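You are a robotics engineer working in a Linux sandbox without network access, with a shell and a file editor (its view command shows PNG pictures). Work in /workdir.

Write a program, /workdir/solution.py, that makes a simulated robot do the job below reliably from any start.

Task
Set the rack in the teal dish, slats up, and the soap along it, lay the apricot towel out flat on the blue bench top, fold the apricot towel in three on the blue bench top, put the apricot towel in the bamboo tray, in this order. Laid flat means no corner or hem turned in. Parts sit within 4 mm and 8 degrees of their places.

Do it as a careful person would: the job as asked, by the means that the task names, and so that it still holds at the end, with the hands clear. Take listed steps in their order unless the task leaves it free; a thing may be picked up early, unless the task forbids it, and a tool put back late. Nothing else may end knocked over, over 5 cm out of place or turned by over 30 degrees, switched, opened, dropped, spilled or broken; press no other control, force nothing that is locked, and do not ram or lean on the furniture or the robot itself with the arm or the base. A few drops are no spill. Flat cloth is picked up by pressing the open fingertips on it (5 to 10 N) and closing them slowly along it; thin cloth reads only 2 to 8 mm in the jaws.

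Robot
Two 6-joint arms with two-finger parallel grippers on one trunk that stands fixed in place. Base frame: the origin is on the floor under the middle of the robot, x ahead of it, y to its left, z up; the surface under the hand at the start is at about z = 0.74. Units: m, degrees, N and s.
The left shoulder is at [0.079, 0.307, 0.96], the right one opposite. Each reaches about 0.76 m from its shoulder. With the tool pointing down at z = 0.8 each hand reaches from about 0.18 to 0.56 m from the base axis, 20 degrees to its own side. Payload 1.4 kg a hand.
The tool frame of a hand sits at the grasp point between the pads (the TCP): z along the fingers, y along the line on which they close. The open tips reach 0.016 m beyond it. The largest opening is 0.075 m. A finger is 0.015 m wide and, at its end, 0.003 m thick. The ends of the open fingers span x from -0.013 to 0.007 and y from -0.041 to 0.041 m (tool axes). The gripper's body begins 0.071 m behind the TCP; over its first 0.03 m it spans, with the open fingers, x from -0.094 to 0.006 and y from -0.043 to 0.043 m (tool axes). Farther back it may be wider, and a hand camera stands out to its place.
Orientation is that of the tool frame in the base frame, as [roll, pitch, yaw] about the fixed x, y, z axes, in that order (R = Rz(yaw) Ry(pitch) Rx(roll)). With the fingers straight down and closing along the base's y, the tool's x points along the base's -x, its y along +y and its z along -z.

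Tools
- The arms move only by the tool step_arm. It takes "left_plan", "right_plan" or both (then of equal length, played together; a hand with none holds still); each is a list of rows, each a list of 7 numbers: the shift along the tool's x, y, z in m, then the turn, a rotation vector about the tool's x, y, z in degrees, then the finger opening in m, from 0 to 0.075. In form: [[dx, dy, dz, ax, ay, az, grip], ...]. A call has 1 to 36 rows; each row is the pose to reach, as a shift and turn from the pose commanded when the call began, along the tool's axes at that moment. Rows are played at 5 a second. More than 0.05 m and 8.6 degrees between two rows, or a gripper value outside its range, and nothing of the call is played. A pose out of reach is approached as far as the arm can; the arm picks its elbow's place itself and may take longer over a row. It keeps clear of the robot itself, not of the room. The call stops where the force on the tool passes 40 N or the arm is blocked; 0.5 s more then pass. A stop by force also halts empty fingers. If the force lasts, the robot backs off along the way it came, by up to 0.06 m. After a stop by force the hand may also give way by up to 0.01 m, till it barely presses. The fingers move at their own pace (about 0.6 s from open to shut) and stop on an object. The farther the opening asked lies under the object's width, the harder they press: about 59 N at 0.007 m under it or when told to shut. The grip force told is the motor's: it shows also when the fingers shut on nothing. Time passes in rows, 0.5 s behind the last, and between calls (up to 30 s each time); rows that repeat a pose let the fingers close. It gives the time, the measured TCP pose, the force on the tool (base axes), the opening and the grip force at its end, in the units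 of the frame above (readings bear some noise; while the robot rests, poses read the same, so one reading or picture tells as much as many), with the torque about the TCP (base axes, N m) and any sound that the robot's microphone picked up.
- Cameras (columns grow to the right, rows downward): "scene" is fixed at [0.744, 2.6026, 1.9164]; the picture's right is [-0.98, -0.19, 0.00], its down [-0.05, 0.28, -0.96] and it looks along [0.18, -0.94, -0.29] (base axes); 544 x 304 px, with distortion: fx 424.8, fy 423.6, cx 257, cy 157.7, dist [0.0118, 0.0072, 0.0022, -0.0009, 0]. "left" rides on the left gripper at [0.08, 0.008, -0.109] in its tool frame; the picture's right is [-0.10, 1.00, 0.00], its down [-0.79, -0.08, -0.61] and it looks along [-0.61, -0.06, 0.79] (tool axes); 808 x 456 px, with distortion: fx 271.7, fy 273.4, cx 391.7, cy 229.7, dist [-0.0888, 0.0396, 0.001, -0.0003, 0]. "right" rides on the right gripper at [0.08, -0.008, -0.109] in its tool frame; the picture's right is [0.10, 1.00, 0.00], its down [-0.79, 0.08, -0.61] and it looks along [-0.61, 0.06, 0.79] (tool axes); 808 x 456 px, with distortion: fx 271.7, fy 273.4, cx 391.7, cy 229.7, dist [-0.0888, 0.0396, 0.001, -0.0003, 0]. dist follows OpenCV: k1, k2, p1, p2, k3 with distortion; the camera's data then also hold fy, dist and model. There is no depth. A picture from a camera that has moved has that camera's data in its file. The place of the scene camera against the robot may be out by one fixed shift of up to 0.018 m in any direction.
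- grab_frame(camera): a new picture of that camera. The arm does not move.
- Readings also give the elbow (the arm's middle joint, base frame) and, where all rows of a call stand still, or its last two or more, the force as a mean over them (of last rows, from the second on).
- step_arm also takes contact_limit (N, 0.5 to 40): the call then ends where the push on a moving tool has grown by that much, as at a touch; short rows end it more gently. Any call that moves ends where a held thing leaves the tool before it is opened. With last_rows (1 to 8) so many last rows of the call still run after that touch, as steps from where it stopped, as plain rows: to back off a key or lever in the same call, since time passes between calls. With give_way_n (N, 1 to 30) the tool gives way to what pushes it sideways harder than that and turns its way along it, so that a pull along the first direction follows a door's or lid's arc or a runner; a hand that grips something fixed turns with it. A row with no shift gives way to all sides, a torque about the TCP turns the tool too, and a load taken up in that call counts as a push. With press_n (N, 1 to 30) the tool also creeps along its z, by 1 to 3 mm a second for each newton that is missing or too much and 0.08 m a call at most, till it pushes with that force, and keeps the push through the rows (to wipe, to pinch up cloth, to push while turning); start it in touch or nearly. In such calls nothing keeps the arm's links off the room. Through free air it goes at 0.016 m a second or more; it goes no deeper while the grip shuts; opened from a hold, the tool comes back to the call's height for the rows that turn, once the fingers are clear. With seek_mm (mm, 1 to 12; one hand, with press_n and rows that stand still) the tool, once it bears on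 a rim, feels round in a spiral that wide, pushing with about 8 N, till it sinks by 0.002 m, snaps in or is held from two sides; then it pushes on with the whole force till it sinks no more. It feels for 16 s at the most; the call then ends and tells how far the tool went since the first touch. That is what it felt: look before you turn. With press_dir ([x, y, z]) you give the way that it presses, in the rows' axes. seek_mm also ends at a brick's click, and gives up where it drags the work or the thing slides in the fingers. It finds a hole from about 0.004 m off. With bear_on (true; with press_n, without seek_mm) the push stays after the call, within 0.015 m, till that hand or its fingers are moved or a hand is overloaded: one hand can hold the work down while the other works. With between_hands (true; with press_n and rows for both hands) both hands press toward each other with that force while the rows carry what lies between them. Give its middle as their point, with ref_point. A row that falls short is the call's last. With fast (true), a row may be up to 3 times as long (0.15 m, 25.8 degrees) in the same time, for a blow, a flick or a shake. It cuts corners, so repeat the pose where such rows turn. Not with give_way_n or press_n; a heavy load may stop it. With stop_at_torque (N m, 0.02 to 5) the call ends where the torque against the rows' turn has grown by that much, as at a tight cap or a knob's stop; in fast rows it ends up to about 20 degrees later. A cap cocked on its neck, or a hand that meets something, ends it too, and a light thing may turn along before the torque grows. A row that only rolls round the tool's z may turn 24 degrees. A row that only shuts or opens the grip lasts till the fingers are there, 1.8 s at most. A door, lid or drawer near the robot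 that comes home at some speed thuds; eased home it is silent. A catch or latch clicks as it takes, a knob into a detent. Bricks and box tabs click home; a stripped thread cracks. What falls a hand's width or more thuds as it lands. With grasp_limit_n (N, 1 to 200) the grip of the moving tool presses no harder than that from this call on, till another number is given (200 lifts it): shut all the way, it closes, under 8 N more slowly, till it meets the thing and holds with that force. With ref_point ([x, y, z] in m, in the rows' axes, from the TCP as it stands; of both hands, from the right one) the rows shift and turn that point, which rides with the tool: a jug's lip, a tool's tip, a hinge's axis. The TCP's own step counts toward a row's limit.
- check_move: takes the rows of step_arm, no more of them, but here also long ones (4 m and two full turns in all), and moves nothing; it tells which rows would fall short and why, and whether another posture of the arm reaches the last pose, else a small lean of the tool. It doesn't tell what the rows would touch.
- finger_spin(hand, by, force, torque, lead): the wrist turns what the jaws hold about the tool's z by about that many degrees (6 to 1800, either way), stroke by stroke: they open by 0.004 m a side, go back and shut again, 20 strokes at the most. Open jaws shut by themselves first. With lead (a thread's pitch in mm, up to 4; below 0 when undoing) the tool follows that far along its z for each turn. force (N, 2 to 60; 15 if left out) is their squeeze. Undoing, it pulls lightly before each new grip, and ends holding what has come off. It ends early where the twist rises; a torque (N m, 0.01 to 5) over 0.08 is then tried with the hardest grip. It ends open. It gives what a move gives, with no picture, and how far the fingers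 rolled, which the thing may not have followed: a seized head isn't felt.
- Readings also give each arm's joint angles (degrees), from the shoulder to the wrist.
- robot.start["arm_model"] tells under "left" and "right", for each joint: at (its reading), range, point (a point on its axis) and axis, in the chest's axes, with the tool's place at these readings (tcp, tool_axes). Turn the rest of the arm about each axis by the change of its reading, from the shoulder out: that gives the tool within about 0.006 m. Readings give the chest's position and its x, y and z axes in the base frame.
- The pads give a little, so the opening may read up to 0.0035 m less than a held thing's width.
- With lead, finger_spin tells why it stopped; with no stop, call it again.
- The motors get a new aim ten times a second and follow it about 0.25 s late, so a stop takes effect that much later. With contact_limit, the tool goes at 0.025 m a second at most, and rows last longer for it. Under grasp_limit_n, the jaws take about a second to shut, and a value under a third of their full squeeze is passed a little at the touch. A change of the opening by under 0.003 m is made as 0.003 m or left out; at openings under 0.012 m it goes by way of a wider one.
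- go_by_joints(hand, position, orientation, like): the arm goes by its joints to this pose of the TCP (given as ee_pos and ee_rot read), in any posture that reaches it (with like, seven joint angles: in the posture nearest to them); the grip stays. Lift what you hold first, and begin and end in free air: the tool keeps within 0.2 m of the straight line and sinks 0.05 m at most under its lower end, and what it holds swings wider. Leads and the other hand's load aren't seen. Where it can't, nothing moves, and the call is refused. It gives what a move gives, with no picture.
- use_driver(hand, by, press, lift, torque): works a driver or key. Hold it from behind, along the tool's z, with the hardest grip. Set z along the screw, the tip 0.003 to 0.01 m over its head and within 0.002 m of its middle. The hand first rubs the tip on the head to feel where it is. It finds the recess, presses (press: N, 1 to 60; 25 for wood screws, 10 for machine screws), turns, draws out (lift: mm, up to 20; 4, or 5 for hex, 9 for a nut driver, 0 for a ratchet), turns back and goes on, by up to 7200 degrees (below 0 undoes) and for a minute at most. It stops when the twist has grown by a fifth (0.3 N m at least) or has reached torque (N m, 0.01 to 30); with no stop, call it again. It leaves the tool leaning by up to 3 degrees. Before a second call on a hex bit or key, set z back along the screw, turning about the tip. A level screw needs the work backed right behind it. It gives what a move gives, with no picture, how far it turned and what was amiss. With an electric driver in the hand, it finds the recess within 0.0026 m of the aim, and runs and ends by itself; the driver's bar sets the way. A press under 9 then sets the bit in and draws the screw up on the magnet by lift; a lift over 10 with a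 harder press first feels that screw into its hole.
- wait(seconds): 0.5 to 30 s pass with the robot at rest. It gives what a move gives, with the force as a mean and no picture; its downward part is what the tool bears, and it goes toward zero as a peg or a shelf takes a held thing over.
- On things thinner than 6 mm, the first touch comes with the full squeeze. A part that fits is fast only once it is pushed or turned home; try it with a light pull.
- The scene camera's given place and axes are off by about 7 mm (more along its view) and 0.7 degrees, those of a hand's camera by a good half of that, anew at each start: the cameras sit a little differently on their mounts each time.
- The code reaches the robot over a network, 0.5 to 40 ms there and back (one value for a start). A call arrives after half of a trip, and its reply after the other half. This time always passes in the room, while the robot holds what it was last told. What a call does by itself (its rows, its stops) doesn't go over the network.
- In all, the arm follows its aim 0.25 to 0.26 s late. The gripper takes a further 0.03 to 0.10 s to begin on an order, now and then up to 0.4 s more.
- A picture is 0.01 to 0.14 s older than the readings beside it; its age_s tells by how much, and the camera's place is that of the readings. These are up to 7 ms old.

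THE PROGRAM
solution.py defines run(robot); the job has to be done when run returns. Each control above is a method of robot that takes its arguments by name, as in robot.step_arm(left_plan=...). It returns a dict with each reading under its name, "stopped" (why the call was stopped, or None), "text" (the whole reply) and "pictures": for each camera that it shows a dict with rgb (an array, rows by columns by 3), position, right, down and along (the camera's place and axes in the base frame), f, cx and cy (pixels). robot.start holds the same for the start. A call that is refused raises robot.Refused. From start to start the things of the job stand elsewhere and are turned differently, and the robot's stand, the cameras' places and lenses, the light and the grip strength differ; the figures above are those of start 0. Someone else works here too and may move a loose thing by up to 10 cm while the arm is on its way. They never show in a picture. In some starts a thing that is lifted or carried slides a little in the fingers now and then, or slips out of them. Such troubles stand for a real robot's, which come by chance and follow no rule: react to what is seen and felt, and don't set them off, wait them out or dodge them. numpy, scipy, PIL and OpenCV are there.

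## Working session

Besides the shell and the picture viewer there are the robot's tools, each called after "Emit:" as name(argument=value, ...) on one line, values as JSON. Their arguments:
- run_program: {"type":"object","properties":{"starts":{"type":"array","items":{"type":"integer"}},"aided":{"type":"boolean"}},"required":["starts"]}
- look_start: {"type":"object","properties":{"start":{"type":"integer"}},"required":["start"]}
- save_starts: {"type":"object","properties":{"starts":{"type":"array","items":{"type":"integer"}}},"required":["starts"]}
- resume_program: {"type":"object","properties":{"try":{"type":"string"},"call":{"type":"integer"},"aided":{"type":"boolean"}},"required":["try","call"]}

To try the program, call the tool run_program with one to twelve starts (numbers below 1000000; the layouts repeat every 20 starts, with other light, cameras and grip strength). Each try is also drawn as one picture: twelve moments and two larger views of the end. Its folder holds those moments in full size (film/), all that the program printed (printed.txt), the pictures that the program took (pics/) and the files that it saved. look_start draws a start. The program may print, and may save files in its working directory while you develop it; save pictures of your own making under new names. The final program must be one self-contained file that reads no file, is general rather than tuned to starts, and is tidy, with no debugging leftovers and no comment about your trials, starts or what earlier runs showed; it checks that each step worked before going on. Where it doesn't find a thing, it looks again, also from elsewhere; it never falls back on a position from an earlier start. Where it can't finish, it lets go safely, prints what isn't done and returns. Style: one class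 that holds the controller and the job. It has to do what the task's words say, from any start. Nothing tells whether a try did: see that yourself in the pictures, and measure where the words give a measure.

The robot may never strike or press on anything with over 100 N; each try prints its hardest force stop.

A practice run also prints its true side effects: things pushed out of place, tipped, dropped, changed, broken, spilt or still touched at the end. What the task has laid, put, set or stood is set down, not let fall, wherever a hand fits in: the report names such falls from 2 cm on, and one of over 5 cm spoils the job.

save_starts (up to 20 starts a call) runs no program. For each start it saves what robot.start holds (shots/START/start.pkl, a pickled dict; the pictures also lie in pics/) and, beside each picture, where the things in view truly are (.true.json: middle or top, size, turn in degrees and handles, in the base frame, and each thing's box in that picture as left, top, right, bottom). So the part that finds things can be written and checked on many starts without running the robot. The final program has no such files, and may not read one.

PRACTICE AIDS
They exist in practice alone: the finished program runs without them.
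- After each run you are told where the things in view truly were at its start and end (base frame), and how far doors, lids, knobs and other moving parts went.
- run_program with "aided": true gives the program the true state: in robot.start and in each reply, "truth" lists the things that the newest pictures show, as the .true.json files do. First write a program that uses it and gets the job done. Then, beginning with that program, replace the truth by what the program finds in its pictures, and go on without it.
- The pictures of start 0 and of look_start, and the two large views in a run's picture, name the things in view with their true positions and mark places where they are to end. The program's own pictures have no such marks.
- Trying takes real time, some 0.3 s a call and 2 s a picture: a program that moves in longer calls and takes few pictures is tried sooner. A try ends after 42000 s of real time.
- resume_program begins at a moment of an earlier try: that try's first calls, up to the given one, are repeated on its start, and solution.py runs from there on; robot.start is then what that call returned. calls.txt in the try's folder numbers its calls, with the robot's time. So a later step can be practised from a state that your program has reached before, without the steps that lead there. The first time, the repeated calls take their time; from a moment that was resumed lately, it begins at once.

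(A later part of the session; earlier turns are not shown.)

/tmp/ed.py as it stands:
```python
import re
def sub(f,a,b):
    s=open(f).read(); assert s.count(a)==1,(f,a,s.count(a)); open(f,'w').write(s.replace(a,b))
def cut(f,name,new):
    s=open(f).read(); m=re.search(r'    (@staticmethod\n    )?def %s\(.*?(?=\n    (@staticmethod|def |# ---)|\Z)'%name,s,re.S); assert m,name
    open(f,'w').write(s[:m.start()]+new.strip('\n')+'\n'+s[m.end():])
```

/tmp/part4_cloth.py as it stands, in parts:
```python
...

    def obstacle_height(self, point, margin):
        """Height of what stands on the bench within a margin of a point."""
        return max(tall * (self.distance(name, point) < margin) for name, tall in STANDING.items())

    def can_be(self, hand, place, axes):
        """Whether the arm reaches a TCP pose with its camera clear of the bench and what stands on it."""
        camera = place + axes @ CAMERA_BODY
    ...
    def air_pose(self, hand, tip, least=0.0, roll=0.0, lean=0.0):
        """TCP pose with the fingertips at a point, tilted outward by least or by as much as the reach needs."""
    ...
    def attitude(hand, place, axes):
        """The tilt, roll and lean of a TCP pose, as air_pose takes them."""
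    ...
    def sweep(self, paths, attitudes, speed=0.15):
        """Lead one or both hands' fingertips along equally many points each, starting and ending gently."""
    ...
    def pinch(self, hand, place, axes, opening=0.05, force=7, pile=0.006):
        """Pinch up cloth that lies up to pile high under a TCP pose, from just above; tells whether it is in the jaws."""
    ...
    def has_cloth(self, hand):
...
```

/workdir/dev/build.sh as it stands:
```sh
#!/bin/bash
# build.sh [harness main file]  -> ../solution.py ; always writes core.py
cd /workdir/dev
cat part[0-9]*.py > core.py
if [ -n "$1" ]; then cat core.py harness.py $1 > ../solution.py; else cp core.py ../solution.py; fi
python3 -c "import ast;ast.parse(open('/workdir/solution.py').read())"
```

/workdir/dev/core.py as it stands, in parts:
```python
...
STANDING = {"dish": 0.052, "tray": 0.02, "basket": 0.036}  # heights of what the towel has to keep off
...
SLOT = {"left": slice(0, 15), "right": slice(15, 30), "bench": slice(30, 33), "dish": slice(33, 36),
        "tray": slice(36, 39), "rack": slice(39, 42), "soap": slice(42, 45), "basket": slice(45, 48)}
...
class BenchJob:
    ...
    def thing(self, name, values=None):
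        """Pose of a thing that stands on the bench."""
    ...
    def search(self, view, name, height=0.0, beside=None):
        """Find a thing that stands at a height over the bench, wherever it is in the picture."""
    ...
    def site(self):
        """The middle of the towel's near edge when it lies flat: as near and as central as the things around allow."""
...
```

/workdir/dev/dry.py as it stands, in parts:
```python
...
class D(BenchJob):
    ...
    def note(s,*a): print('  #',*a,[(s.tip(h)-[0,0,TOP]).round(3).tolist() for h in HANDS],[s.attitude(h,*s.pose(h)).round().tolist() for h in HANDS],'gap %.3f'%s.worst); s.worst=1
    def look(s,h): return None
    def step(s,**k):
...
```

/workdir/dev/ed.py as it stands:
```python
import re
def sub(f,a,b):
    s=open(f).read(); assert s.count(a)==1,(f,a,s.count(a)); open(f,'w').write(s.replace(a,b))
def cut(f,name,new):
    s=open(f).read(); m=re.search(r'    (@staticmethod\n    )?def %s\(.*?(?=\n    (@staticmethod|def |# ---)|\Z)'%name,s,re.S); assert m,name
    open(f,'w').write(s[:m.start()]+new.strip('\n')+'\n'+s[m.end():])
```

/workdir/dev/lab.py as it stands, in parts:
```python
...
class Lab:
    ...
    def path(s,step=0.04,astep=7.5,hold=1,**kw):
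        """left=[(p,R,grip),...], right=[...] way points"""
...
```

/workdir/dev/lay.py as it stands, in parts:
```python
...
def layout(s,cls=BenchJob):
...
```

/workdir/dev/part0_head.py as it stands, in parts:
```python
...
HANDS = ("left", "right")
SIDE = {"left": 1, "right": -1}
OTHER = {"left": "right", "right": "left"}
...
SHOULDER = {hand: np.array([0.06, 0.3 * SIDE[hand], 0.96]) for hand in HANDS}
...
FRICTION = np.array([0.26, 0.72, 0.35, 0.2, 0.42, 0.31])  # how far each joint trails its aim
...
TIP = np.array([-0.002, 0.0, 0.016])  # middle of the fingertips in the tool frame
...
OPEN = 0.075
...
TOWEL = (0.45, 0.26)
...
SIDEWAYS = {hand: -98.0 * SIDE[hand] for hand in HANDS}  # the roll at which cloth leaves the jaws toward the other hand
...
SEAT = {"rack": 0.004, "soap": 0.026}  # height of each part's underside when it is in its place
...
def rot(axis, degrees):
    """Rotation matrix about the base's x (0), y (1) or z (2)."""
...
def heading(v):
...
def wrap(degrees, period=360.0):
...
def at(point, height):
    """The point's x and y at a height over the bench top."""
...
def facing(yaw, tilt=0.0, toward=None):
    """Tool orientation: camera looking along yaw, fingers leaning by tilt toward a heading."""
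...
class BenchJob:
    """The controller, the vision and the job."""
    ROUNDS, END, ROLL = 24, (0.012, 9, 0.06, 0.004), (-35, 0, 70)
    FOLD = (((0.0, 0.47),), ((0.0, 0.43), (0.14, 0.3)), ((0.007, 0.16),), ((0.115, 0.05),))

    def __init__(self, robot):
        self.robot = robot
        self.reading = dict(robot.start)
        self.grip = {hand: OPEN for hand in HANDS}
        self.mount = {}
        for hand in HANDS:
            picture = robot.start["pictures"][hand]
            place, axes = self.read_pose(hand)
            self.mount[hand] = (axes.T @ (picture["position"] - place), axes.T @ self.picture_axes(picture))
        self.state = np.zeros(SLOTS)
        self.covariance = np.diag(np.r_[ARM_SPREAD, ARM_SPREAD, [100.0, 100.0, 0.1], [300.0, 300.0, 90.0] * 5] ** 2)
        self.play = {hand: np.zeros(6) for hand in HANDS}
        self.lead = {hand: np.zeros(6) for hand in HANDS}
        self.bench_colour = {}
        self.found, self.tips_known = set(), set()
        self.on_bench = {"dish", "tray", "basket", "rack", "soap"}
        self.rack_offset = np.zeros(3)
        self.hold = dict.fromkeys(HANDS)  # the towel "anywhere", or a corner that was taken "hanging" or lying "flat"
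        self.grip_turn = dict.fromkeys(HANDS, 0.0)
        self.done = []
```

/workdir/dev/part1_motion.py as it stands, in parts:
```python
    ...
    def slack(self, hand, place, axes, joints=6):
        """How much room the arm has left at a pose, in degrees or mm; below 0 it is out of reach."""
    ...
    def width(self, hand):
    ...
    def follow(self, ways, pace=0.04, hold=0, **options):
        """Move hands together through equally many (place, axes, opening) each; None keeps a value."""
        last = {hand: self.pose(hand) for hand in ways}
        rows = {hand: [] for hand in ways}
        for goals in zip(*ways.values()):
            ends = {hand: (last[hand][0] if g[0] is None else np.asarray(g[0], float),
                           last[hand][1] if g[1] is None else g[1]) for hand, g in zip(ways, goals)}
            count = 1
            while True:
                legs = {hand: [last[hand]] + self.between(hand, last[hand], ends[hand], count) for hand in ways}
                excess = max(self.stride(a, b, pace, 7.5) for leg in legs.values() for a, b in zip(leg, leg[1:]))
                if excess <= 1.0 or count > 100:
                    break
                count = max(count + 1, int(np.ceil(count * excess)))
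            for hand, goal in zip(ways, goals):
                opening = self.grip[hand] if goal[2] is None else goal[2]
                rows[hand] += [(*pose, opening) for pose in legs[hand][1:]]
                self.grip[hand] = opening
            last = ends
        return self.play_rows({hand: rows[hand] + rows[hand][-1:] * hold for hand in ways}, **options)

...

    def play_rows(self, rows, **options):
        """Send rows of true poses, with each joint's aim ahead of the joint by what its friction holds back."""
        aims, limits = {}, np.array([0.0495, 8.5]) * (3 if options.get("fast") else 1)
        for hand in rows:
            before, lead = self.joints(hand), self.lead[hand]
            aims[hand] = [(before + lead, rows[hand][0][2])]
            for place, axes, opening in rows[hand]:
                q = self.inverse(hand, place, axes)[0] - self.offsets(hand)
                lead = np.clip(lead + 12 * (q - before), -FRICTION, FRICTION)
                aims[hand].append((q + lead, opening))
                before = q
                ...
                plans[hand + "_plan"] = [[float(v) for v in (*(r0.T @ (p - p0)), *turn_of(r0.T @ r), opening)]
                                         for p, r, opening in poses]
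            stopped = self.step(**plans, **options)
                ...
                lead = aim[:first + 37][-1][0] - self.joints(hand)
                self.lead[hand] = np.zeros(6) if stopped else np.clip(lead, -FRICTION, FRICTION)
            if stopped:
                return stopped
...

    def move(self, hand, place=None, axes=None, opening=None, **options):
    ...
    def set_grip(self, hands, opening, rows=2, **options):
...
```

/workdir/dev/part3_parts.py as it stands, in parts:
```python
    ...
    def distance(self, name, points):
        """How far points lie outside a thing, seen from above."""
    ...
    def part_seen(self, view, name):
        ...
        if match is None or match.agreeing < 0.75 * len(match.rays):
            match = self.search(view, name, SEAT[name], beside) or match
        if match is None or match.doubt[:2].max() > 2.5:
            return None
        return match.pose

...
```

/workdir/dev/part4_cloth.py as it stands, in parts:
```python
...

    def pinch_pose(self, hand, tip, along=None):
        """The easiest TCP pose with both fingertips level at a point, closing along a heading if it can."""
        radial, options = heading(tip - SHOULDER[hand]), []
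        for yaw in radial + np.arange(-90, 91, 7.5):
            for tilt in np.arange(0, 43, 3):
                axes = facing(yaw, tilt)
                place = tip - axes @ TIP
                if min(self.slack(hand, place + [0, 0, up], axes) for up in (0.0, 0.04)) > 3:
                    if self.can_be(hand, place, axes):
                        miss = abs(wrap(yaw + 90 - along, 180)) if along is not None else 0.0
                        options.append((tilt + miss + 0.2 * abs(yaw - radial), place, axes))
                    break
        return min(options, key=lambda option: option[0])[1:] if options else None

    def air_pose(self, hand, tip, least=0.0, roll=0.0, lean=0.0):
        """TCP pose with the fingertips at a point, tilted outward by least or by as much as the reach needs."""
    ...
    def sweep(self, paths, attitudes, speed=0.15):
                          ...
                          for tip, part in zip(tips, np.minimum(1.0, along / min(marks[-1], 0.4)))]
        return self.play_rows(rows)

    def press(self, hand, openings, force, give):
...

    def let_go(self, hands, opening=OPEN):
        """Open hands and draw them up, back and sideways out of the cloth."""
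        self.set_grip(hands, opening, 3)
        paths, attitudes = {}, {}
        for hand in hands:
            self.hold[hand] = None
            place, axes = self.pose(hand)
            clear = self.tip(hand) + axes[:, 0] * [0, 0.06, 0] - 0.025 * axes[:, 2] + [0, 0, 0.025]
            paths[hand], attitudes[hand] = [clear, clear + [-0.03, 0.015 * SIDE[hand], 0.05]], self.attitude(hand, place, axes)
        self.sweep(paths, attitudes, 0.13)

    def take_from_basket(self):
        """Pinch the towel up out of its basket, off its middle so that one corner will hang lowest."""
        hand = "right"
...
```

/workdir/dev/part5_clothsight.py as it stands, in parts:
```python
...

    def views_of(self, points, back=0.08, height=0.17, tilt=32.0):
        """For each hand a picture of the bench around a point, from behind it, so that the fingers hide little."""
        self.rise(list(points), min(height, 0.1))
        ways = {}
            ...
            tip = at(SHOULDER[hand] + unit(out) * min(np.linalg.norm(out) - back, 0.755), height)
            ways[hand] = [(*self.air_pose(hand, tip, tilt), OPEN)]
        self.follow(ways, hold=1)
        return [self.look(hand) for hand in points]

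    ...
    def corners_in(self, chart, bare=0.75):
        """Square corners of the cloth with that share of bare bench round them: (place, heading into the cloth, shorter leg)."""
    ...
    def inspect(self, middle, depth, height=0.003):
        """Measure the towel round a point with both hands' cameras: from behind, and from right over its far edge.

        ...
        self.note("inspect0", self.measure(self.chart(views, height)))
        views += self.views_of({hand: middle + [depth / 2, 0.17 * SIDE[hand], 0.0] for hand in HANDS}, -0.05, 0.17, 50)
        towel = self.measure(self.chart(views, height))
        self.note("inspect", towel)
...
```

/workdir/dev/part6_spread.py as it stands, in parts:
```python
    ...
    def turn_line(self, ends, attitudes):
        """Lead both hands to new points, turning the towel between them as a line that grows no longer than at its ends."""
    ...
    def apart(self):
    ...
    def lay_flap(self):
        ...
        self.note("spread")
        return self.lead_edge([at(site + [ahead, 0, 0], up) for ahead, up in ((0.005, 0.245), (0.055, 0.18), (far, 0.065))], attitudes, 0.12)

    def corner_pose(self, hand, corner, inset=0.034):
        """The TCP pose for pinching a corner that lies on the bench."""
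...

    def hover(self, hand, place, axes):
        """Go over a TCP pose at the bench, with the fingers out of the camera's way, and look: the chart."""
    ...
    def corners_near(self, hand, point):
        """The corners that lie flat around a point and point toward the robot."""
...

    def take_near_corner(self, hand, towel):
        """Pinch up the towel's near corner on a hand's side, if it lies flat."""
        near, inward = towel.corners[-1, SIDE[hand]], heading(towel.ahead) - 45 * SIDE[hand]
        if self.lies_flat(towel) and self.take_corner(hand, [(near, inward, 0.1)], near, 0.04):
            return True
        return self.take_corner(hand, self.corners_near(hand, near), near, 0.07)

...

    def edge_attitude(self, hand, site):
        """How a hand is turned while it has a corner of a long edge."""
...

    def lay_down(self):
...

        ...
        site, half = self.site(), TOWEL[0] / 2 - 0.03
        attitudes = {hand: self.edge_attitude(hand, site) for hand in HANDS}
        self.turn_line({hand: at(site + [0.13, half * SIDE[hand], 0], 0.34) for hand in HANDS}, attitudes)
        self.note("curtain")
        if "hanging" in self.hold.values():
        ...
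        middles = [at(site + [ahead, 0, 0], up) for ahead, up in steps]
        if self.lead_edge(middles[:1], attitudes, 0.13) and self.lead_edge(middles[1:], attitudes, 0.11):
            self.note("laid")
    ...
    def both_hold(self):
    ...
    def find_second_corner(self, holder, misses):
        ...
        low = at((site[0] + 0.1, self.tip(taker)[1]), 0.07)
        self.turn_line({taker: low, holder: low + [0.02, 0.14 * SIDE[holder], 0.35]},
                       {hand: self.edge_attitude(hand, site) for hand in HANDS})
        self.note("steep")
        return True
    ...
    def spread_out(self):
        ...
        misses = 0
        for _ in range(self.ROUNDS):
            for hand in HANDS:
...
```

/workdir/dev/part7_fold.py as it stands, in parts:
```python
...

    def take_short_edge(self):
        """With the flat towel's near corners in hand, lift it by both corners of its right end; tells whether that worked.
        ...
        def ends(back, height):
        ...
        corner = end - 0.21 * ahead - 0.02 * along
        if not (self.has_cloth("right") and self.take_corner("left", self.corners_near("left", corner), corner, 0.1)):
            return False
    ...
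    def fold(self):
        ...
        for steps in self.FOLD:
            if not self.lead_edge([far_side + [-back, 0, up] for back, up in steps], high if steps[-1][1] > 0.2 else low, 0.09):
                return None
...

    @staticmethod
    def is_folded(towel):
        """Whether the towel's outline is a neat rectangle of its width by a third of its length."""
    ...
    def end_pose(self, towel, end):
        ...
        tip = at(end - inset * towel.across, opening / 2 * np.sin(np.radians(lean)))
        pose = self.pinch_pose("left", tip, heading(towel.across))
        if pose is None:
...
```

```bash
cd /workdir/dev; cat > /tmp/l.py <<'E'
from lay import *
for s in range(20):
    J,T=layout(s)
    print(s,*[f"{k} {(J.state[SLOT[k]]).round().astype(int).tolist()}" for k in ('dish','basket','tray','bench')],J.site()[:2].round(3))
E
PYTHONPATH=$PYTHONPATH:. python3 /tmp/l.py
```

```text
0 dish [384, -89, 101] basket [419, -380, -92] tray [472, 482, -2] bench [628, 70, 0] [0.46 0.03]
1 dish [316, -18, 171] basket [468, -281, -85] tray [433, 551, -4] bench [578, 170, 0] [0.44 0.07]
2 dish [275, -86, -85] basket [330, -382, -83] tray [370, 478, 5] bench [528, 70, 0] [0.44 0.03]
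3 dish [348, -39, 94] basket [432, -345, -98] tray [423, 463, -4] bench [578, 120, 0] [0.44 0.03]
4 dish [328, -144, 9] basket [365, -432, -92] tray [419, 403, -5] bench [578, 20, 0] [0.44 0.03]
5 dish [446, 18, -78] basket [575, -253, -105] tray [528, 512, -7] bench [678, 170, 0] [0.525 0.11 ]
6 dish [337, -116, 12] basket [513, -343, -52] tray [435, 388, 1] bench [578, 20, 0] [0.44 0.04]
7 dish [423, -34, -88] basket [523, -330, -96] tray [542, 451, 0] bench [678, 120, 0] [0.495 0.03 ]
8 dish [404, -127, -80] basket [507, -445, -87] tray [530, 359, 4] bench [678, 20, 0] [0.48 0.  ]
9 dish [348, -137, -114] basket [422, -434, -103] tray [474, 360, -8] bench [628, 20, 0] [ 0.44 -0.01]
10 dish [379, -26, -168] basket [416, -331, -85] tray [465, 474, 2] bench [628, 120, 0] [0.47 0.04]
11 dish [431, 84, 41] basket [483, -250, -95] tray [532, 622, 1] bench [678, 220, 0] [0.525 0.09 ]
12 dish [344, -23, -26] basket [380, -333, -97] tray [426, 503, 5] bench [578, 120, 0] [0.44 0.03]
13 dish [446, 17, -115] basket [519, -284, -95] tray [511, 501, 1] bench [678, 170, 0] [0.535 0.06 ]
14 dish [280, -88, 174] basket [417, -284, -84] tray [379, 476, -5] bench [528, 70, 0] [0.44 0.07]
15 dish [446, -112, -163] basket [481, -440, -90] tray [523, 386, 4] bench [678, 20, 0] [0.54 0.03]
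16 dish [425, 71, -166] basket [594, -266, 0] tray [515, 531, -3] bench [678, 170, 0] [0.52 0.08]
17 dish [353, -65, -102] basket [536, -303, -93] tray [472, 470, -6] bench [628, 120, 0] [0.44 0.05]
18 dish [359, -96, -111] basket [547, -361, -77] tray [477, 397, -5] bench [628, 20, 0] [0.44 0.03]
19 dish [436, 48, -112] basket [482, -293, -83] tray [535, 554, 4] bench [678, 170, 0] [0.52 0.06]
```

```bash
cd /workdir/dev; mkdir -p old28; cp part*.py old28/; cat > /tmp/e.py <<'E'
from ed import *
# head
sub('part0_head.py','''    ROUNDS, END, ROLL = 24, (0.012, 9, 0.06, 0.004), (-35, 0, 70)
    FOLD = (((0.0, 0.47),), ((0.0, 0.43), (0.14, 0.3)), ((0.007, 0.16),), ((0.115, 0.05),))
''','''    END, HEM = (0.012, 9, 0.06, 0.004), True
''')
sub('part0_head.py','''        self.grip_turn = dict.fromkeys(HANDS, 0.0)
''','''        self.clamp = dict.fromkeys(HANDS)  # the tool's axes in those of a corner that was taken flat
''')
# motion
sub('part1_motion.py','''    def play_rows(self, rows, **options):
        """Send rows of true poses, with each joint's aim ahead of the joint by what its friction holds back."""
''','''    def play_rows(self, rows, yielding=False, **options):
        """Send rows of true poses, with each joint's aim ahead of the joint by what its friction holds back.

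        What else an arm falls short by is made up for in the next call, unless it is yielding.
        """
''')
sub('part1_motion.py','''                self.lead[hand] = np.zeros(6) if stopped else np.clip(lead, -FRICTION, FRICTION)
''','''                self.lead[hand] = np.zeros(6) if stopped else lead if yielding else np.clip(lead, -FRICTION, FRICTION)
''')
sub('part1_motion.py','''            self.grip[hand] = opening
        return self.step(''','''            self.grip[hand], self.lead[hand] = opening, np.clip(self.lead[hand], -FRICTION, FRICTION)
        return self.step(''')
# parts
sub('part3_parts.py','''            match = self.search(view, name, SEAT[name], beside) or match
''','''            match = self.search(view, name, SEAT[name], beside) or match
        if match is None or self.distance("dish", match.pose[0]) > 0.02:
            match = self.search(view, name)
''')
# cloth
sub('part4_cloth.py','''        return self.play_rows(rows)
''','''        return self.play_rows(rows, yielding=all(self.hold.values()))
''')
cut('part4_cloth.py','pinch_pose','''
    def pinch_pose(self, hand, tip, along=None):
        """The easiest TCP pose with both fingertips level at a point, closing along a heading if it can."""
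        radial, best = heading(tip - SHOULDER[hand]), (np.inf, None)
        for swing in sorted(np.arange(-90, 91, 7.5), key=abs):
            cost = 0.2 * abs(swing) + (0.0 if along is None else abs(wrap(radial + swing + 90 - along, 180)))
            for tilt in np.arange(0, min(43, best[0] - cost), 3):
                axes = facing(radial + swing, tilt)
                place = tip - axes @ TIP
                if all(self.slack(hand, place + [0, 0, up], axes) > 3 for up in (0.0, 0.04)):
                    if self.can_be(hand, place, axes):
                        best = cost + tilt, (place, axes)
                    break
        return best[1]
''')
cut('part4_cloth.py','let_go','''
    def let_go(self, hands, opening=OPEN):
        """Open hands and draw them up and back out of the cloth; sideways too, where it hung over a hand."""
        self.set_grip(hands, opening, 3)
        paths, attitudes = {}, {}
        for hand in hands:
            place, axes = self.pose(hand)
            aside = np.zeros(3) if self.hold[hand] in ("flat", None) else axes[:, 0] * [0, 0.06, 0]
            clear = self.tip(hand) + aside - 0.025 * axes[:, 2] + [0, 0, 0.025]
            paths[hand], attitudes[hand] = [clear, clear + [-0.03, 0.015 * SIDE[hand], 0.05]], self.attitude(hand, place, axes)
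            self.hold[hand] = None
        self.sweep(paths, attitudes, 0.13)
''')
# sight
sub('part5_clothsight.py','''    def views_of(self, points, back=0.08, height=0.17, tilt=32.0):
        """For each hand a picture of the bench around a point, from behind it, so that the fingers hide little."""
''','''    def views_of(self, points, back=0.08, height=0.17, tilt=32.0, sideways=False):
        """For each hand a picture of the bench around a point, from behind it or from the hand's side."""
''')
sub('part5_clothsight.py','''            ways[hand] = [(*self.air_pose(hand, tip, tilt), OPEN)]
''','''            ways[hand] = [(*self.air_pose(hand, tip, tilt, SIDEWAYS[hand] * sideways), OPEN)]
''')
sub('part5_clothsight.py','''from behind, and from right over its far edge.''','''from behind, and from its sides.''')
sub('part5_clothsight.py','''        views += self.views_of({hand: middle + [depth / 2, 0.17 * SIDE[hand], 0.0] for hand in HANDS}, -0.05, 0.17, 50)
''','''        views += self.views_of({hand: middle + [0.3 * depth, 0.2 * SIDE[hand], 0.0] for hand in HANDS}, 0.0, 0.22, 30, True)
''')
# spread
cut('part6_spread.py','site','''
    def free_spot(self, size, yaw, wish):
        """The middle of a rectangle on the bench, as little beyond and beside a wished place as the things around allow."""
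        grid = np.array([[x, y, 0.0] for x in np.linspace(-0.5, 0.5, 10) for y in np.linspace(-0.5, 0.5, 16)]) * [*size, 0]
        shifts = np.array([[x, y, 0.0] for x in np.arange(0.0, 0.2, 0.005) for y in np.arange(-0.16, 0.165, 0.01)])
        points = at(wish, 0.0) + shifts[:, None] + grid @ rot(2, yaw).T
        lack = sum(np.maximum(0.0, margin - self.distance(name, points).min(1))
                   for name, margin in (("dish", 0.03), ("basket", 0.018), ("tray", 0.018)))
        return at(wish, 0.0) + shifts[(12 * lack + shifts[:, 0] + 0.5 * np.abs(shifts[:, 1])).argmin()]

    def site(self):
        """The middle of the towel's near edge when it lies flat, with the end away from the dish in reach of both hands."""
        wish = 0.44 + TOWEL[1] / 2, 0.07 if self.thing("dish")[0][1] > -0.07 else -0.05
        return self.free_spot(TOWEL[::-1], 0.0, wish) - [TOWEL[1] / 2, 0, 0]
''')
cut('part6_spread.py','lead_edge','''
    def lead_edge(self, middles, attitudes, speed, half, skew=0.0):
        """Lead the middle of the level edge between the hands along points; tells whether both hold on."""
        if self.both_hold():
            self.sweep({hand: [middle + half * SIDE[hand] * rot(2, skew)[:, 1] for middle in middles] for hand in HANDS}, attitudes, speed)
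        return self.both_hold()
''')
sub('part6_spread.py','''(far, 0.065))], attitudes, 0.12)''','''(far, 0.065))], attitudes, 0.12, half)''')
cut('part6_spread.py','corner_pose','''
    def corner_pose(self, hand, corner, hem=None, deeper=0.0):
        """The TCP pose for pinching a corner that lies on the bench: across its diagonal, or across the hem with that heading."""
        place, inward, _ = corner
        if hem is None:
            return self.pinch_pose(hand, place + (0.034 + deeper) * rot(2, inward)[:, 0], inward + 90 + 12 * SIDE[hand])
        along, across = sorted((inward - 45, inward + 45), key=lambda way: abs(wrap(way - hem, 180)))
        tip = place + (0.017 + deeper) * rot(2, across)[:, 0] + 0.019 * rot(2, along)[:, 0]
        pose = self.pinch_pose(hand, tip, across)
        if pose is None or abs(wrap(heading(pose[1][:, 1]) - across, 180)) > 24:
            return None
        return pose[0] - pose[1][:, 2] * [0.012, 0.012, 0.0], pose[1]
''')
cut('part6_spread.py','take_corner','''
    def take_corner(self, hand, corners, near, within, hem=None):
        """Pinch up the plainest of the corners that lie within some distance of a point; tells whether the hand has it."""
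        corners = [c for c in corners if np.linalg.norm(c[0] - near) < within and self.corner_pose(hand, c, hem)]
        corner = min(corners, key=lambda c: np.linalg.norm(c[0] - near) - 2 * c[2], default=None)
        for attempt in range(4 if corner else 0):
            again = [c for c in self.corners_in(self.hover(hand, *self.corner_pose(hand, corner, hem)), 0.3)
                     if np.linalg.norm(c[0] - corner[0]) < 0.03 and self.corner_pose(hand, c, hem)]
            self.note("again", again)
            if again:
                corner = again[0]
            elif attempt or hem is None:
                return False
            pose = self.corner_pose(hand, corner, hem, 0.0035 * attempt)
            if pose and self.pinch(hand, *pose, 0.05 if hem is None else 0.046) and self.width(hand) < 0.007:
                self.hold[hand], self.clamp[hand] = "flat", rot(2, -corner[1]) @ pose[1]
                return True
            self.let_go([hand])
        return False
''')
cut('part6_spread.py','take_near_corner','''
    def take_near_corner(self, hand, towel):
        """Pinch up the towel's near corner on a hand's side, if it lies flat."""
        near = towel.corners[-1, SIDE[hand]]
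        return self.take_corner(hand, self.corners_near(hand, near), near, 0.07, heading(towel.across) if self.HEM else None)
''')
cut('part6_spread.py','edge_attitude','''
    def edge_attitude(self, hand, tip, skew=0.0):
        """How a hand at a point is turned so as not to twist its corner, while the edge between the hands is that far askew."""
        if self.hold[hand] == "hanging":
            return 50, SIDEWAYS[hand], 0
        axes = rot(2, skew - 45 * SIDE[hand]) @ self.clamp[hand]
        tilt, roll, lean = self.attitude(hand, tip - axes @ TIP, axes)
        return max(tilt, 0.0), np.clip(roll, -self.ROLL, self.ROLL), lean
''')
sub('part0_head.py','END, HEM = (0.012, 9, 0.06, 0.004), True','END, HEM, ROLL = (0.012, 9, 0.06, 0.004), True, 100')
sub('part6_spread.py','''        attitudes = {hand: self.edge_attitude(hand, site) for hand in HANDS}
        self.turn_line({hand: at(site + [0.13, half * SIDE[hand], 0], 0.34) for hand in HANDS}, attitudes)
''','''        ends = {hand: at(site + [0.13, half * SIDE[hand], 0], 0.34) for hand in HANDS}
        attitudes = {hand: self.edge_attitude(hand, ends[hand]) for hand in HANDS}
        self.turn_line(ends, attitudes)
''')
sub('part6_spread.py','''        if self.lead_edge(middles[:1], attitudes, 0.13) and self.lead_edge(middles[1:], attitudes, 0.11):''','''        if self.lead_edge(middles[:1], attitudes, 0.13, half) and self.lead_edge(middles[1:], attitudes, 0.11, half):''')
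sub('part6_spread.py','''        self.turn_line({taker: low, holder: low + [0.02, 0.14 * SIDE[holder], 0.35]},
                       {hand: self.edge_attitude(hand, site) for hand in HANDS})
''','''        ends = {taker: low, holder: low + [0.02, 0.14 * SIDE[holder], 0.35]}
        self.turn_line(ends, {hand: self.edge_attitude(hand, ends[hand]) for hand in HANDS})
''')
sub('part6_spread.py','range(self.ROUNDS)','range(24)')
# fold
s=open('part7_fold.py').read()
a=s.index('    def take_short_edge'); b=s.index('    @staticmethod\n    def is_folded')
s=s[:a]+'''    def end_corners(self, towel, hand, pull=0.0):
        """The near and the far corner of the flat towel's end on a hand's side, once that end is pulled nearer."""
        return [(towel.corners[i, SIDE[hand]] - pull * towel.ahead, heading(-i * towel.ahead - SIDE[hand] * towel.across), 0.1)
                for i in (-1, 1)]

    def pull_for(self, towel, hand):
        """How far an end has to be pulled by the other hand till the hand on its side reaches its far corner; None if it can't."""
        hem = heading(towel.ahead)
        for pull in np.arange(0.0, 0.095, 0.01):
            near, far = self.end_corners(towel, hand, pull)
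            edge = np.linspace(near[0], towel.corners[-1, -SIDE[hand]], 30)
            if not self.corner_pose(OTHER[hand], near, hem) or self.distance("dish", edge).min() < 0.0:
                return None
            if self.corner_pose(hand, far, hem, 0.007):
                return pull
        return None

    def take_end(self, towel):
        """Pinch up both corners of one end of the flat towel; gives the hand that has the far one, or None."""
        pulls = {hand: self.pull_for(towel, hand) for hand in HANDS}
        hand = min((hand for hand in HANDS if pulls[hand] is not None), key=pulls.get, default=None)
        self.note("pulls", pulls)
        if hand is None:
            return None
        puller, hem, pull = OTHER[hand], heading(towel.ahead), max(0.0, pulls[hand] - 0.015)
        near, far = self.end_corners(towel, hand)
        self.move(hand, *self.air_pose(hand, at(far[0] - 0.08 * towel.ahead + 0.13 * SIDE[hand] * towel.across, 0.16), 30), OPEN)
        if not self.take_corner(puller, [near], near[0], 0.01, hem):
            return None
        for _ in range(4):
            self.move(puller, self.pose(puller)[0] + at(self.tip(puller), 0.02) - self.tip(puller) - pull * towel.ahead, pace=0.012, hold=1)
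            chart, expected = self.chart([self.look(hand)]), far[0] - pull * towel.ahead
            seen = [c for c in self.corners_in(chart, 0.5) if np.linalg.norm(c[0] - expected) < 0.07]
            self.note("corners", seen)
            far = seen[0] if seen else (expected, *far[1:])
            if self.corner_pose(hand, far, hem, 0.007):
                break
            pull = 0.015
        return hand if self.has_cloth(puller) and self.take_corner(hand, [far], far[0], 0.01, hem) else None

    def fold(self, towel):
        """Lift the flat towel by one end and lower it to and fro, so that it lies in three layers; gives its measures, or None."""
        hand = self.take_end(towel)
        if hand is None:
            return None
        side, half = SIDE[hand], min(self.apart() / 2, TOWEL[1] / 2 - 0.02)
        start, skew = (self.tip("left") + self.tip("right")) / 2, -15.0 * side
        stack = self.free_spot((TOWEL[0] / 3 + 0.02, TOWEL[1] + 0.02), skew, (0.56, -0.02 * side))
        ahead = rot(2, skew)[:, 0]
        peeled = at(start + [0.02, -0.1 * side, 0.0], 0.28)
        self.note("end", round(half, 3), stack)
        legs = (([at(start + [0.015, -0.025 * side, 0.0], 0.1)], -84 * side, 0.11),
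                ([peeled], -65 * side, 0.13),
                ([at((peeled + stack) / 2, 0.43)], -45 * side, 0.13),
                ([at(stack + 0.02 * ahead, 0.48)], skew, 0.11),
                ([at(stack + 0.07 * ahead, 0.455)], skew, 0.08),
                ([at(stack + 0.07 * ahead, 0.435), at(stack - 0.073 * ahead, 0.305)], skew, 0.09),
                ([at(stack + 0.067 * ahead, 0.16)], skew, 0.09),
                ([at(stack - 0.05 * ahead, 0.045), at(stack - 0.062 * ahead, 0.028)], skew, 0.09))
        for middles, askew, speed in legs:
            attitudes = {h: self.edge_attitude(h, middles[-1] + half * SIDE[h] * rot(2, askew)[:, 1], askew + 12 * side * (h == hand))
                         for h in HANDS}
            if not self.lead_edge(middles, attitudes, speed, half, askew):
                return None
            self.note("stroke")
        self.let_go(HANDS, 0.035)
        self.note("stroke")
        towel = self.inspect(stack, TOWEL[0] / 3, 0.012)
        return towel if self.is_folded(towel) else None

'''+s[b:]
open('part7_fold.py','w').write(s)
E
PYTHONPATH=$PYTHONPATH:. python3 /tmp/e.py && ./build.sh && cat > /tmp/d1.py <<'E'
from dry import *
import time
def flat(site,dx=0,dy=0,yaw=0):
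    ah,ac,_=rot(2,yaw).T; m=site+[.13+dx,dy,0]
    return SimpleNamespace(ahead=ah,across=ac,middle=m,corners={(i,j):m+i*.129*ah+j*.223*ac for i in(-1,1) for j in(-1,1)})
if __name__=='__main__':
  for s in range(20):
    J,T=layout(s); site=J.site(); t0=time.time()
    out=[]
    for dx,dy in ((0,0),(.02,0),(0,.02),(0,-.02),(-.015,0)):
        t=flat(site,dx,dy); out.append('/'.join('-' if p is None else '%d'%(p*100+.5) for p in [J.pull_for(t,h) for h in HANDS]))
    print(s,J.thing('dish')[0][:2],site[:2],*out,'%.1f'%((time.time()-t0)/5))
E
PYTHONPATH=$PYTHONPATH:. python3 /tmp/d1.py
```

```text
0 [ 0.384 -0.089] [ 0.455 -0.03 ] 0/- 1/- 0/- 0/- 0/- 0.1
1 [ 0.316 -0.018] [0.44 0.07] -/0 -/0 -/0 -/0 -/0 0.1
2 [ 0.275 -0.086] [ 0.44 -0.05] 0/- 0/- 0/- 0/- 0/- 0.1
3 [ 0.348 -0.039] [0.44 0.07] -/0 -/0 -/0 -/0 -/0 0.1
4 [ 0.328 -0.144] [ 0.44 -0.05] 0/- 0/- 0/- 0/- 0/- 0.1
5 [0.446 0.018] [0.52 0.11] -/- -/- -/- -/- -/- 0.2
6 [ 0.337 -0.116] [0.44 0.04] -/- -/- -/- -/- -/- 0.0
7 [ 0.423 -0.034] [0.49 0.07] -/3 -/- -/4 -/2 -/1 0.1
8 [ 0.404 -0.127] [ 0.475 -0.05 ] 1/- 3/- 1/- 1/- 0/- 0.1
9 [ 0.348 -0.137] [ 0.44 -0.05] 0/- 0/- 0/- 0/- 0/- 0.0
10 [ 0.379 -0.026] [0.465 0.07 ] -/0 -/2 -/1 -/0 -/0 0.1
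11 [0.431 0.084] [0.52 0.09] -/- -/9 -/- -/- -/- 0.2
12 [ 0.344 -0.023] [0.44 0.07] -/0 -/0 -/0 -/0 -/0 0.0
13 [0.446 0.017] [0.53 0.07] -/- -/- -/- -/- -/- 0.2
14 [ 0.28  -0.088] [0.44 0.07] -/- -/- -/0 -/- -/- 0.0
15 [ 0.446 -0.112] [ 0.535 -0.05 ] -/- -/- -/- -/- -/- 0.0
16 [0.425 0.071] [0.515 0.08 ] -/6 -/8 -/- -/6 -/- 0.2
17 [ 0.353 -0.065] [0.44 0.07] -/0 -/0 -/0 -/0 -/0 0.0
18 [ 0.359 -0.096] [0.44 0.  ] 0/- -/- -/- 0/- 0/0 0.0
19 [0.436 0.048] [0.515 0.07 ] -/6 -/- -/6 -/- -/- 0.1
```

```bash
cd /workdir/dev; cat > /tmp/e.py <<'E'
from ed import *
cut('part4_cloth.py','obstacle_height','''
    def obstacle_height(self, point, margin):
        """Height of what stands on the bench within a margin of a point; of the basket and the tray, their rims."""
        gaps = {name: self.distance(name, point) for name in STANDING}
        return max(STANDING[name] * (gap < margin and (name == "dish" or gap > -margin - 0.005)) for name, gap in gaps.items())
''')
cut('part7_fold.py','end_corners','''
    def end_corners(self, towel, hand, pull=0.0):
        """The near and the far corner of the flat towel's end on a hand's side, once the near one is pulled toward the robot."""
        swing = rot(2, SIDE[hand] * np.degrees(pull / 0.38))
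        near, far = (towel.corners[i, SIDE[hand]] for i in (-1, 1))
        return [(near - pull * towel.ahead + swing @ (place - near), heading(swing @ (-i * towel.ahead - SIDE[hand] * towel.across)), 0.1)
                for place, i in ((near, -1), (far, 1))]
''')
E
PYTHONPATH=$PYTHONPATH:. python3 /tmp/e.py && ./build.sh && cat > /tmp/d2.py <<'E'
import sys; sys.path.insert(0,'/tmp')
from d1 import *
for s in (5,6,11,13,14,15,16,18,19,7):
    J,T=layout(s); site=J.site(); print('layout',s,J.thing('dish')[0][:2],'site',site[:2],'basket',J.thing('basket')[0][:2])
    for dy in (-.02,0,.02,.04):
      t=flat(site,0,dy); o=''
      for h in HANDS:
        o+='  '+h[0]+':'
        for pull in np.arange(0,.11,.02):
            n,f=J.end_corners(t,h,pull); edge=np.linspace(n[0],n[0]+.44*rot(2,n[1]-SIDE[h]*45)[:,0],30)
            o+=' '+('N' if J.corner_pose(OTHER[h],n,0) else 'n')+('F' if J.corner_pose(h,f,0,.007) else 'f')+'%3d'%(J.distance('dish',edge).min()*1e3)
      print('  dy',dy,o)
E
PYTHONPATH=$PYTHONPATH:. python3 /tmp/d2.py
```

```text
layout 5 [0.446 0.018] site [0.52 0.11] basket [ 0.575 -0.253]
  dy -0.02   l: nf 33 nf 31 nF 28 nF 26 nF 24 nF 17  r: Nf 32 Nf 18 Nf  4 Nf -5 Nf-16 NF-25
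  dy 0   l: nf 33 nf 32 nF 31 nF 30 nF 28 nF 23  r: Nf 33 Nf 18 Nf  3 Nf -6 NF-20 NF-28
  dy 0.02   l: nf 32 nf 32 nF 32 nF 32 nF 33 nF 28  r: Nf 33 Nf 17 Nf  2 Nf-11 NF-22 NF-31
  dy 0.04   l: nf 33 nf 34 nF 35 nF 36 nF 37 nF 33  r: Nf 32 Nf 15 Nf  1 Nf-14 NF-24 NF-30
layout 6 [ 0.337 -0.116] site [0.44 0.04] basket [ 0.513 -0.343]
  dy -0.02   l: nF 46 nF 46 NF 46 NF 46 NF 46 NF 43  r: nF 46 nF 30 nF 14 NF  0 NF-11 NF-24
  dy 0   l: nF 46 nF 47 nF 48 NF 49 NF 50 NF 48  r: nF 46 nF 28 nF 11 NF -1 NF-16 NF-27
  dy 0.02   l: nF 46 nF 49 nF 50 nF 52 nF 54 NF 54  r: nF 46 nF 28 NF 10 NF -5 NF-19 NF-25
  dy 0.04   l: nF 46 nF 49 nF 52 nF 55 nF 59 nF 59  r: nF 46 NF 27 NF  9 NF -9 NF-21 NF-31
layout 11 [0.431 0.084] site [0.52 0.09] basket [ 0.483 -0.25 ]
  dy -0.02   l: nf 29 nf 20 nF 10 nF  3 nF -2 nF -8  r: Nf 30 Nf 22 Nf 16 Nf 10 NF  6 NF -1
  dy 0   l: nf 30 nf 22 nF 14 nF  7 nF  0 nF -6  r: Nf 29 Nf 21 Nf 13 Nf  5 NF  1 NF -1
  dy 0.02   l: nf 29 nf 22 nF 15 nF  7 nF  1 nF -2  r: Nf 30 Nf 21 Nf 12 Nf  4 NF -3 NF -8
  dy 0.04   l: nf 29 nf 23 nF 17 nF 11 nF  7 nF  4  r: Nf 30 Nf 20 Nf 10 Nf  4 NF -2 NF-11
layout 13 [0.446 0.017] site [0.53 0.07] basket [ 0.519 -0.284]
  dy -0.02   l: nf 34 nf 26 nf 18 nF 10 nF  1 nF  0  r: nf 34 Nf 26 Nf 18 Nf  9 NF  1 NF -4
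  dy 0   l: nf 34 nf 26 nf 19 nF 12 nF  6 nF  3  r: Nf 34 Nf 25 Nf 16 Nf  8 NF  0 NF -7
  dy 0.02   l: nf 34 nf 28 nf 21 nF 16 nF 12 nF  5  r: Nf 34 Nf 23 Nf 13 Nf  4 NF -4 NF-13
  dy 0.04   l: nf 34 nf 29 nf 24 nF 19 nF 14 nF  9  r: Nf 34 Nf 23 Nf 11 Nf  1 NF -6 NF-16
layout 14 [ 0.28  -0.088] site [0.44 0.07] basket [ 0.417 -0.284]
  dy -0.02   l: nF105 nF103 nF100 nF 98 NF 95 NF 92  r: nF106 NF 91 NF 77 NF 59 NF 42 NF 24
  dy 0   l: nF106 nF104 nF102 nF101 nF 99 nF 98  r: nF105 NF 90 NF 75 NF 56 NF 38 NF 20
  dy 0.02   l: nF106 nF105 nF104 nF104 nF103 nF103  r: NF106 NF 89 NF 73 NF 53 NF 33 NF 14
  dy 0.04   l: nF105 nF106 nF107 nF107 nF107 nF108  r: NF106 NF 88 NF 70 NF 51 NF 31 NF 11
layout 15 [ 0.446 -0.112] site [ 0.535 -0.05 ] basket [ 0.481 -0.44 ]
  dy -0.02   l: nf 31 Nf 26 Nf 21 Nf 16 NF 11 NF  6  r: nf 30 nf 19 nf  8 nF  0 nF -6 nF-16
  dy 0   l: nf 31 nf 27 Nf 22 NF 18 NF 14 NF 11  r: nf 31 nf 19 nf  8 nF -3 nF -8 nF-20
  dy 0.02   l: nf 30 nf 27 nf 24 NF 21 NF 19 NF 16  r: nf 31 nf 17 nf  6 nF -4 nF-13 nF-22
  dy 0.04   l: nf 31 nf 29 nf 27 nF 25 NF 23 NF 21  r: nf 30 nf 16 nf  2 nF -5 nF-18 NF-24
layout 16 [0.425 0.071] site [0.515 0.08 ] basket [ 0.594 -0.266]
  dy -0.02   l: nf 32 nf 24 nF 17 nF  9 nF  2 nF -6  r: Nf 32 Nf 24 Nf 15 NF  8 NF  2 NF -6
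  dy 0   l: nf 33 nf 26 nF 19 nF 13 nF  6 nF  0  r: Nf 32 Nf 23 Nf 13 NF  3 NF  0 NF -9
  dy 0.02   l: nf 32 nf 27 nF 21 nF 15 nF 10 nF  4  r: Nf 33 Nf 23 Nf 12 NF  2 NF -4 NF-11
  dy 0.04   l: nf 32 nf 28 nF 23 nF 18 nF 14 nF  9  r: Nf 33 Nf 21 Nf  9 NF  1 NF-10 NF-14
layout 18 [ 0.359 -0.096] site [0.44 0.  ] basket [ 0.547 -0.361]
  dy -0.02   l: NF 33 NF 27 NF 21 NF 15 NF 11 NF  4  r: nF 33 nF 23 NF 12 NF  3 NF -5 NF-14
  dy 0   l: NF 34 NF 29 NF 24 NF 19 NF 13 NF  9  r: nF 33 NF 22 NF 11 NF  0 NF -8 NF-18
  dy 0.02   l: nF 33 nF 29 NF 25 NF 21 NF 17 NF 15  r: nF 34 NF 22 NF 10 NF -1 NF-13 NF-22
  dy 0.04   l: nF 33 nF 30 nF 27 NF 24 NF 22 NF 20  r: nF 33 NF 20 NF  7 NF -5 NF-15 NF-28
layout 19 [0.436 0.048] site [0.515 0.07 ] basket [ 0.482 -0.293]
  dy -0.02   l: nf 31 nf 21 nF 12 nF  3 nF -5 nF -8  r: nf 30 Nf 24 Nf 17 NF 11 NF  6 NF  1
  dy 0   l: nf 31 nf 22 nF 13 nF  4 nF  0 nF -5  r: Nf 31 Nf 24 Nf 16 NF  9 NF  1 NF -4
  dy 0.02   l: nf 30 nf 22 nF 14 nF  7 nF  4 nF -3  r: Nf 31 Nf 22 Nf 14 NF  6 NF  0 NF -8
  dy 0.04   l: nf 31 nf 24 nF 17 nF 12 nF  5 nF -1  r: Nf 30 Nf 21 Nf 11 NF  2 NF -5 NF-12
layout 7 [ 0.423 -0.034] site [0.49 0.07] basket [ 0.523 -0.33 ]
  dy -0.02   l: nf 34 nF 31 nF 24 nF 18 nF 11 nF  6  r: Nf 34 NF 19 NF  3 NF -8 NF-19 NF-30
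  dy 0   l: nf 34 nF 32 nF 26 nF 21 nF 16 nF 12  r: Nf 34 Nf 18 NF  2 NF-10 NF-22 NF-31
  dy 0.02   l: nf 34 nF 33 nF 29 nF 24 nF 21 nF 16  r: Nf 34 Nf 16 NF  1 NF-12 NF-27 NF-31
  dy 0.04   l: nf 34 nF 34 nF 31 nF 27 nF 24 nF 21  r: Nf 34 Nf 15 NF -2 NF-17 NF-31 NF-28
```

```bash
cd /workdir/dev; cat > /tmp/e.py <<'E'
from ed import *
cut('part6_spread.py','corner_pose','''
    def corner_pose(self, hand, corner, hem=None, deeper=0.0):
        """The TCP pose for pinching a corner that lies on the bench: across its diagonal, or across the hem with that heading."""
        place, inward, _ = corner
        if hem is None:
            return self.pinch_pose(hand, place + (0.034 + deeper) * rot(2, inward)[:, 0], inward + 90 + 12 * SIDE[hand])
        sense = np.sign(wrap(hem - inward, 180))
        tip = place + (0.017 + deeper) * rot(2, inward - 45 * sense)[:, 0] + 0.02 * rot(2, inward + 45 * sense)[:, 0]
        pose = self.pinch_pose(hand, tip, inward - 35 * sense)
        return pose if pose and abs(wrap(heading(pose[1][:, 1]) - inward + 28 * sense, 180)) < 33 else None
''')
cut('part7_fold.py','pull_for','''
    def pull_for(self, towel, hand):
        """How far an end has to be pulled by the other hand till the hand on its side reaches its far corner; None if it can't."""
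        hem = heading(towel.ahead)
        for pull in np.arange(0.0, 0.115, 0.01):
            near, far = self.end_corners(towel, hand, pull)
            if not self.corner_pose(OTHER[hand], near, hem):
                return None
            if self.corner_pose(hand, far, hem):
                return pull
        return None
''')
sub('part7_fold.py','if self.corner_pose(hand, far, hem, 0.007):','if self.corner_pose(hand, far, hem):')
sub('part6_spread.py','(("dish", 0.03),','(("dish", 0.027),')
E
PYTHONPATH=$PYTHONPATH:. python3 /tmp/e.py && ./build.sh && sed -i 's/(0,-.02),(-.015,0))/(0,-.02),(-.015,0),(.02,.02),(.02,-.02))/' /tmp/d1.py && PYTHONPATH=$PYTHONPATH:. python3 /tmp/d1.py
```

```text
0 [ 0.384 -0.089] [ 0.455 -0.03 ] 0/- 0/- 0/- 0/- 0/- 0/- 1/- 0.1
1 [ 0.316 -0.018] [0.44 0.07] -/0 -/0 -/0 -/0 -/0 -/1 -/0 0.1
2 [ 0.275 -0.086] [ 0.44 -0.05] 0/- 0/- 0/- 0/- 0/- 0/- 0/- 0.0
3 [ 0.348 -0.039] [0.44 0.07] -/0 -/0 -/0 -/0 -/0 -/0 -/0 0.0
4 [ 0.328 -0.144] [ 0.44 -0.05] 0/- 0/- 0/- 0/- 0/- 0/- 0/- 0.0
5 [0.446 0.018] [0.515 0.11 ] -/6 -/7 -/6 -/5 -/5 -/8 -/7 0.3
6 [ 0.337 -0.116] [0.44 0.04] -/- -/- -/- 0/- -/- -/- -/- 0.0
7 [ 0.423 -0.034] [0.485 0.07 ] -/2 -/- -/2 -/2 -/1 -/- -/- 0.1
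8 [ 0.404 -0.127] [ 0.47 -0.05] 0/- 2/- 0/- 1/- 0/- 2/- 2/- 0.1
9 [ 0.348 -0.137] [ 0.44 -0.05] 0/- 0/- 0/- 0/- 0/- 0/- 0/- 0.0
10 [ 0.379 -0.026] [0.465 0.07 ] -/0 -/2 -/1 -/0 -/0 -/2 -/2 0.1
11 [0.431 0.084] [0.52 0.09] -/7 -/8 -/7 -/7 -/6 -/9 -/8 0.3
12 [ 0.344 -0.023] [0.44 0.07] -/0 -/0 -/0 -/0 -/0 -/0 -/0 0.0
13 [0.446 0.017] [0.52 0.08] -/6 -/- -/6 -/5 -/4 -/8 -/- 0.2
14 [ 0.28  -0.088] [0.44 0.07] -/0 -/0 -/0 -/- -/0 -/0 -/0 0.0
15 [ 0.446 -0.112] [ 0.53 -0.04] -/- -/- -/- 6/- 4/- -/- -/- 0.1
16 [0.425 0.071] [0.51 0.08] -/5 -/6 -/5 -/4 -/4 -/7 -/6 0.3
17 [ 0.353 -0.065] [0.44 0.07] -/0 -/0 -/0 -/0 -/0 -/- -/0 0.1
18 [ 0.359 -0.096] [0.44 0.  ] 0/- 0/- 0/- 0/- 0/0 -/- 0/- 0.0
19 [0.436 0.048] [0.515 0.07 ] -/6 -/7 -/5 -/6 -/4 -/8 -/- 0.3
```

```bash
cd /workdir/dev; cat > /tmp/e.py <<'E'
from ed import *
sub('part6_spread.py','''        pose = self.pinch_pose(hand, tip, inward - 35 * sense)
        return pose if pose and abs(wrap(heading(pose[1][:, 1]) - inward + 28 * sense, 180)) < 33 else None
''','''        return self.pinch_pose(hand, tip, inward - 35 * sense)
''')
E
PYTHONPATH=$PYTHONPATH:. python3 /tmp/e.py && ./build.sh && cat > /tmp/d3.py <<'E'
import sys; sys.path.insert(0,'/tmp')
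from d1 import *
for s in range(20):
    J,T=layout(s); site=J.site(); out=[]
    for dx,dy in ((0,0),(.02,0),(0,.02),(0,-.02),(-.015,0),(.02,.02),(.02,-.02)):
        t=flat(site,dx,dy); P={h:J.pull_for(t,h) for h in HANDS}; h=min((h for h in HANDS if P[h] is not None),key=P.get,default=None)
        if h is None: out.append('     ---     '); continue
        n=J.corner_pose(OTHER[h],J.end_corners(t,h)[0],0); f=J.corner_pose(h,J.end_corners(t,h,P[h])[1],0)
        out.append('%s%2d %4d %4d'%(h[0],P[h]*100+.5,*[wrap(heading(p[1][:,1])-90) for p in(n,f)]))
    print('%2d'%s,'%.3f %5.2f |'%tuple(site[:2]),' | '.join(out))
E
PYTHONPATH=$PYTHONPATH:. python3 /tmp/d3.py
```

```text
 0 0.455 -0.03 | l 0   11  -11 | l 0   17  -10 | l 0   20   -9 | l 0   10  -12 | l 0   12  -11 | l 0   33   -9 | l 1    8  -12
 1 0.440  0.07 | r 0   -9    0 | r 0   -8    0 | r 0   -8    9 | r 0  -11   -9 | r 0  -10    0 | r 1   -7    0 | r 0   -9   -9
 2 0.440 -0.05 | l 0   11  -13 | l 0    9  -12 | l 0   12  -11 | l 0    9   -7 | l 0   12  -13 | l 0   11  -10 | l 0    8  -14
 3 0.440  0.07 | r 0   -2    7 | r 0   -1   14 | r 0  -16    9 | r 0   -3   13 | r 0  -25    7 | r 0    7    8 | r 0   -9   12
 4 0.440 -0.05 | l 0   11  -13 | l 0    9  -12 | l 0   12  -11 | l 0    9   -7 | l 0   12  -13 | l 0   11  -10 | l 0    8  -14
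 5 0.515  0.11 | r 6   -9   22 | r 7   -8   21 | r 6   -8   31 | r 5  -11   20 | r 5  -10   22 | r 8    0   22 | r 7   -9   12
 6 0.440  0.04 | r 0  -64   -2 | r 0  -62   -3 | r 0  -55    6 | l 0   37   -6 | r 0  -65   -2 | r 0  -54    6 | r 0  -64  -12
 7 0.485  0.07 | r 2   -6    5 |      ---      | r 2   -5   14 | r 2  -15    4 | r 1  -15    6 | r 4  -79    6 |      ---     
 8 0.470 -0.05 | l 0    9  -12 | l 2   15  -11 | l 0   17  -10 | l 1   15   -6 | l 0   10  -12 | l 2   24   -9 | l 2   14  -13
 9 0.440 -0.05 | l 0   11  -13 | l 0    9  -12 | l 0   12  -11 | l 0    9   -7 | l 0   12  -13 | l 0   11  -10 | l 0    8  -14
10 0.465  0.07 | r 0   -8   14 | r 2  -14    5 | r 1    0    8 | r 0   -9   12 | r 0   -9    7 | r 2   -5   14 | r 2  -15    4
11 0.520  0.09 | r 7  -10   20 | r 8  -17   11 | r 7   -9   -8 | r 7  -19   10 | r 6  -11   20 | r 9  -15  -16 | r 8  -33   10
12 0.440  0.07 | r 0   -9    7 | r 0   -8   14 | r 0   -8    9 | r 0  -11   13 | r 0  -10    7 | r 0   -7    8 | r 0   -9   12
13 0.520  0.08 | r 6  -11  -10 |      ---      | r 6  -10   -1 | r 5  -20   25 | r 4  -12   -1 | r 8   -9   -2 |      ---     
14 0.440  0.07 | r 0  -47    0 | r 0  -38   14 | r 0  -16    9 | r 0  -56   -9 | r 0  -25    0 | r 0  -37    8 | r 0  -47   12
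15 0.530 -0.04 |      ---      |      ---      |      ---      | l 6   34   -2 | l 4   36   -1 |      ---      |      ---     
16 0.510  0.08 | r 5  -12   -9 | r 6  -18   19 | r 5  -10   29 | r 4  -20   18 | r 4  -13   -9 | r 7   -9   -9 | r 6  -34   10
17 0.440  0.07 | r 0    5    7 | r 0    6    6 | r 0  -16    9 | r 0   -3   -1 | r 0  -25    7 | r 0  -67    8 | r 0   -2   -2
18 0.440  0.00 | l 0   21   -8 | l 0   35   -8 | l 0   37   -6 | l 0   12  -10 | l 0   15   -8 | r 0  -79   10 | l 0   19  -10
19 0.515  0.07 | r 6  -12  -11 | r 7  -26  -11 | r 5  -11   -1 | r 6  -28  -20 | r 4  -13  -10 | r 8   -9  -10 |      ---     
```

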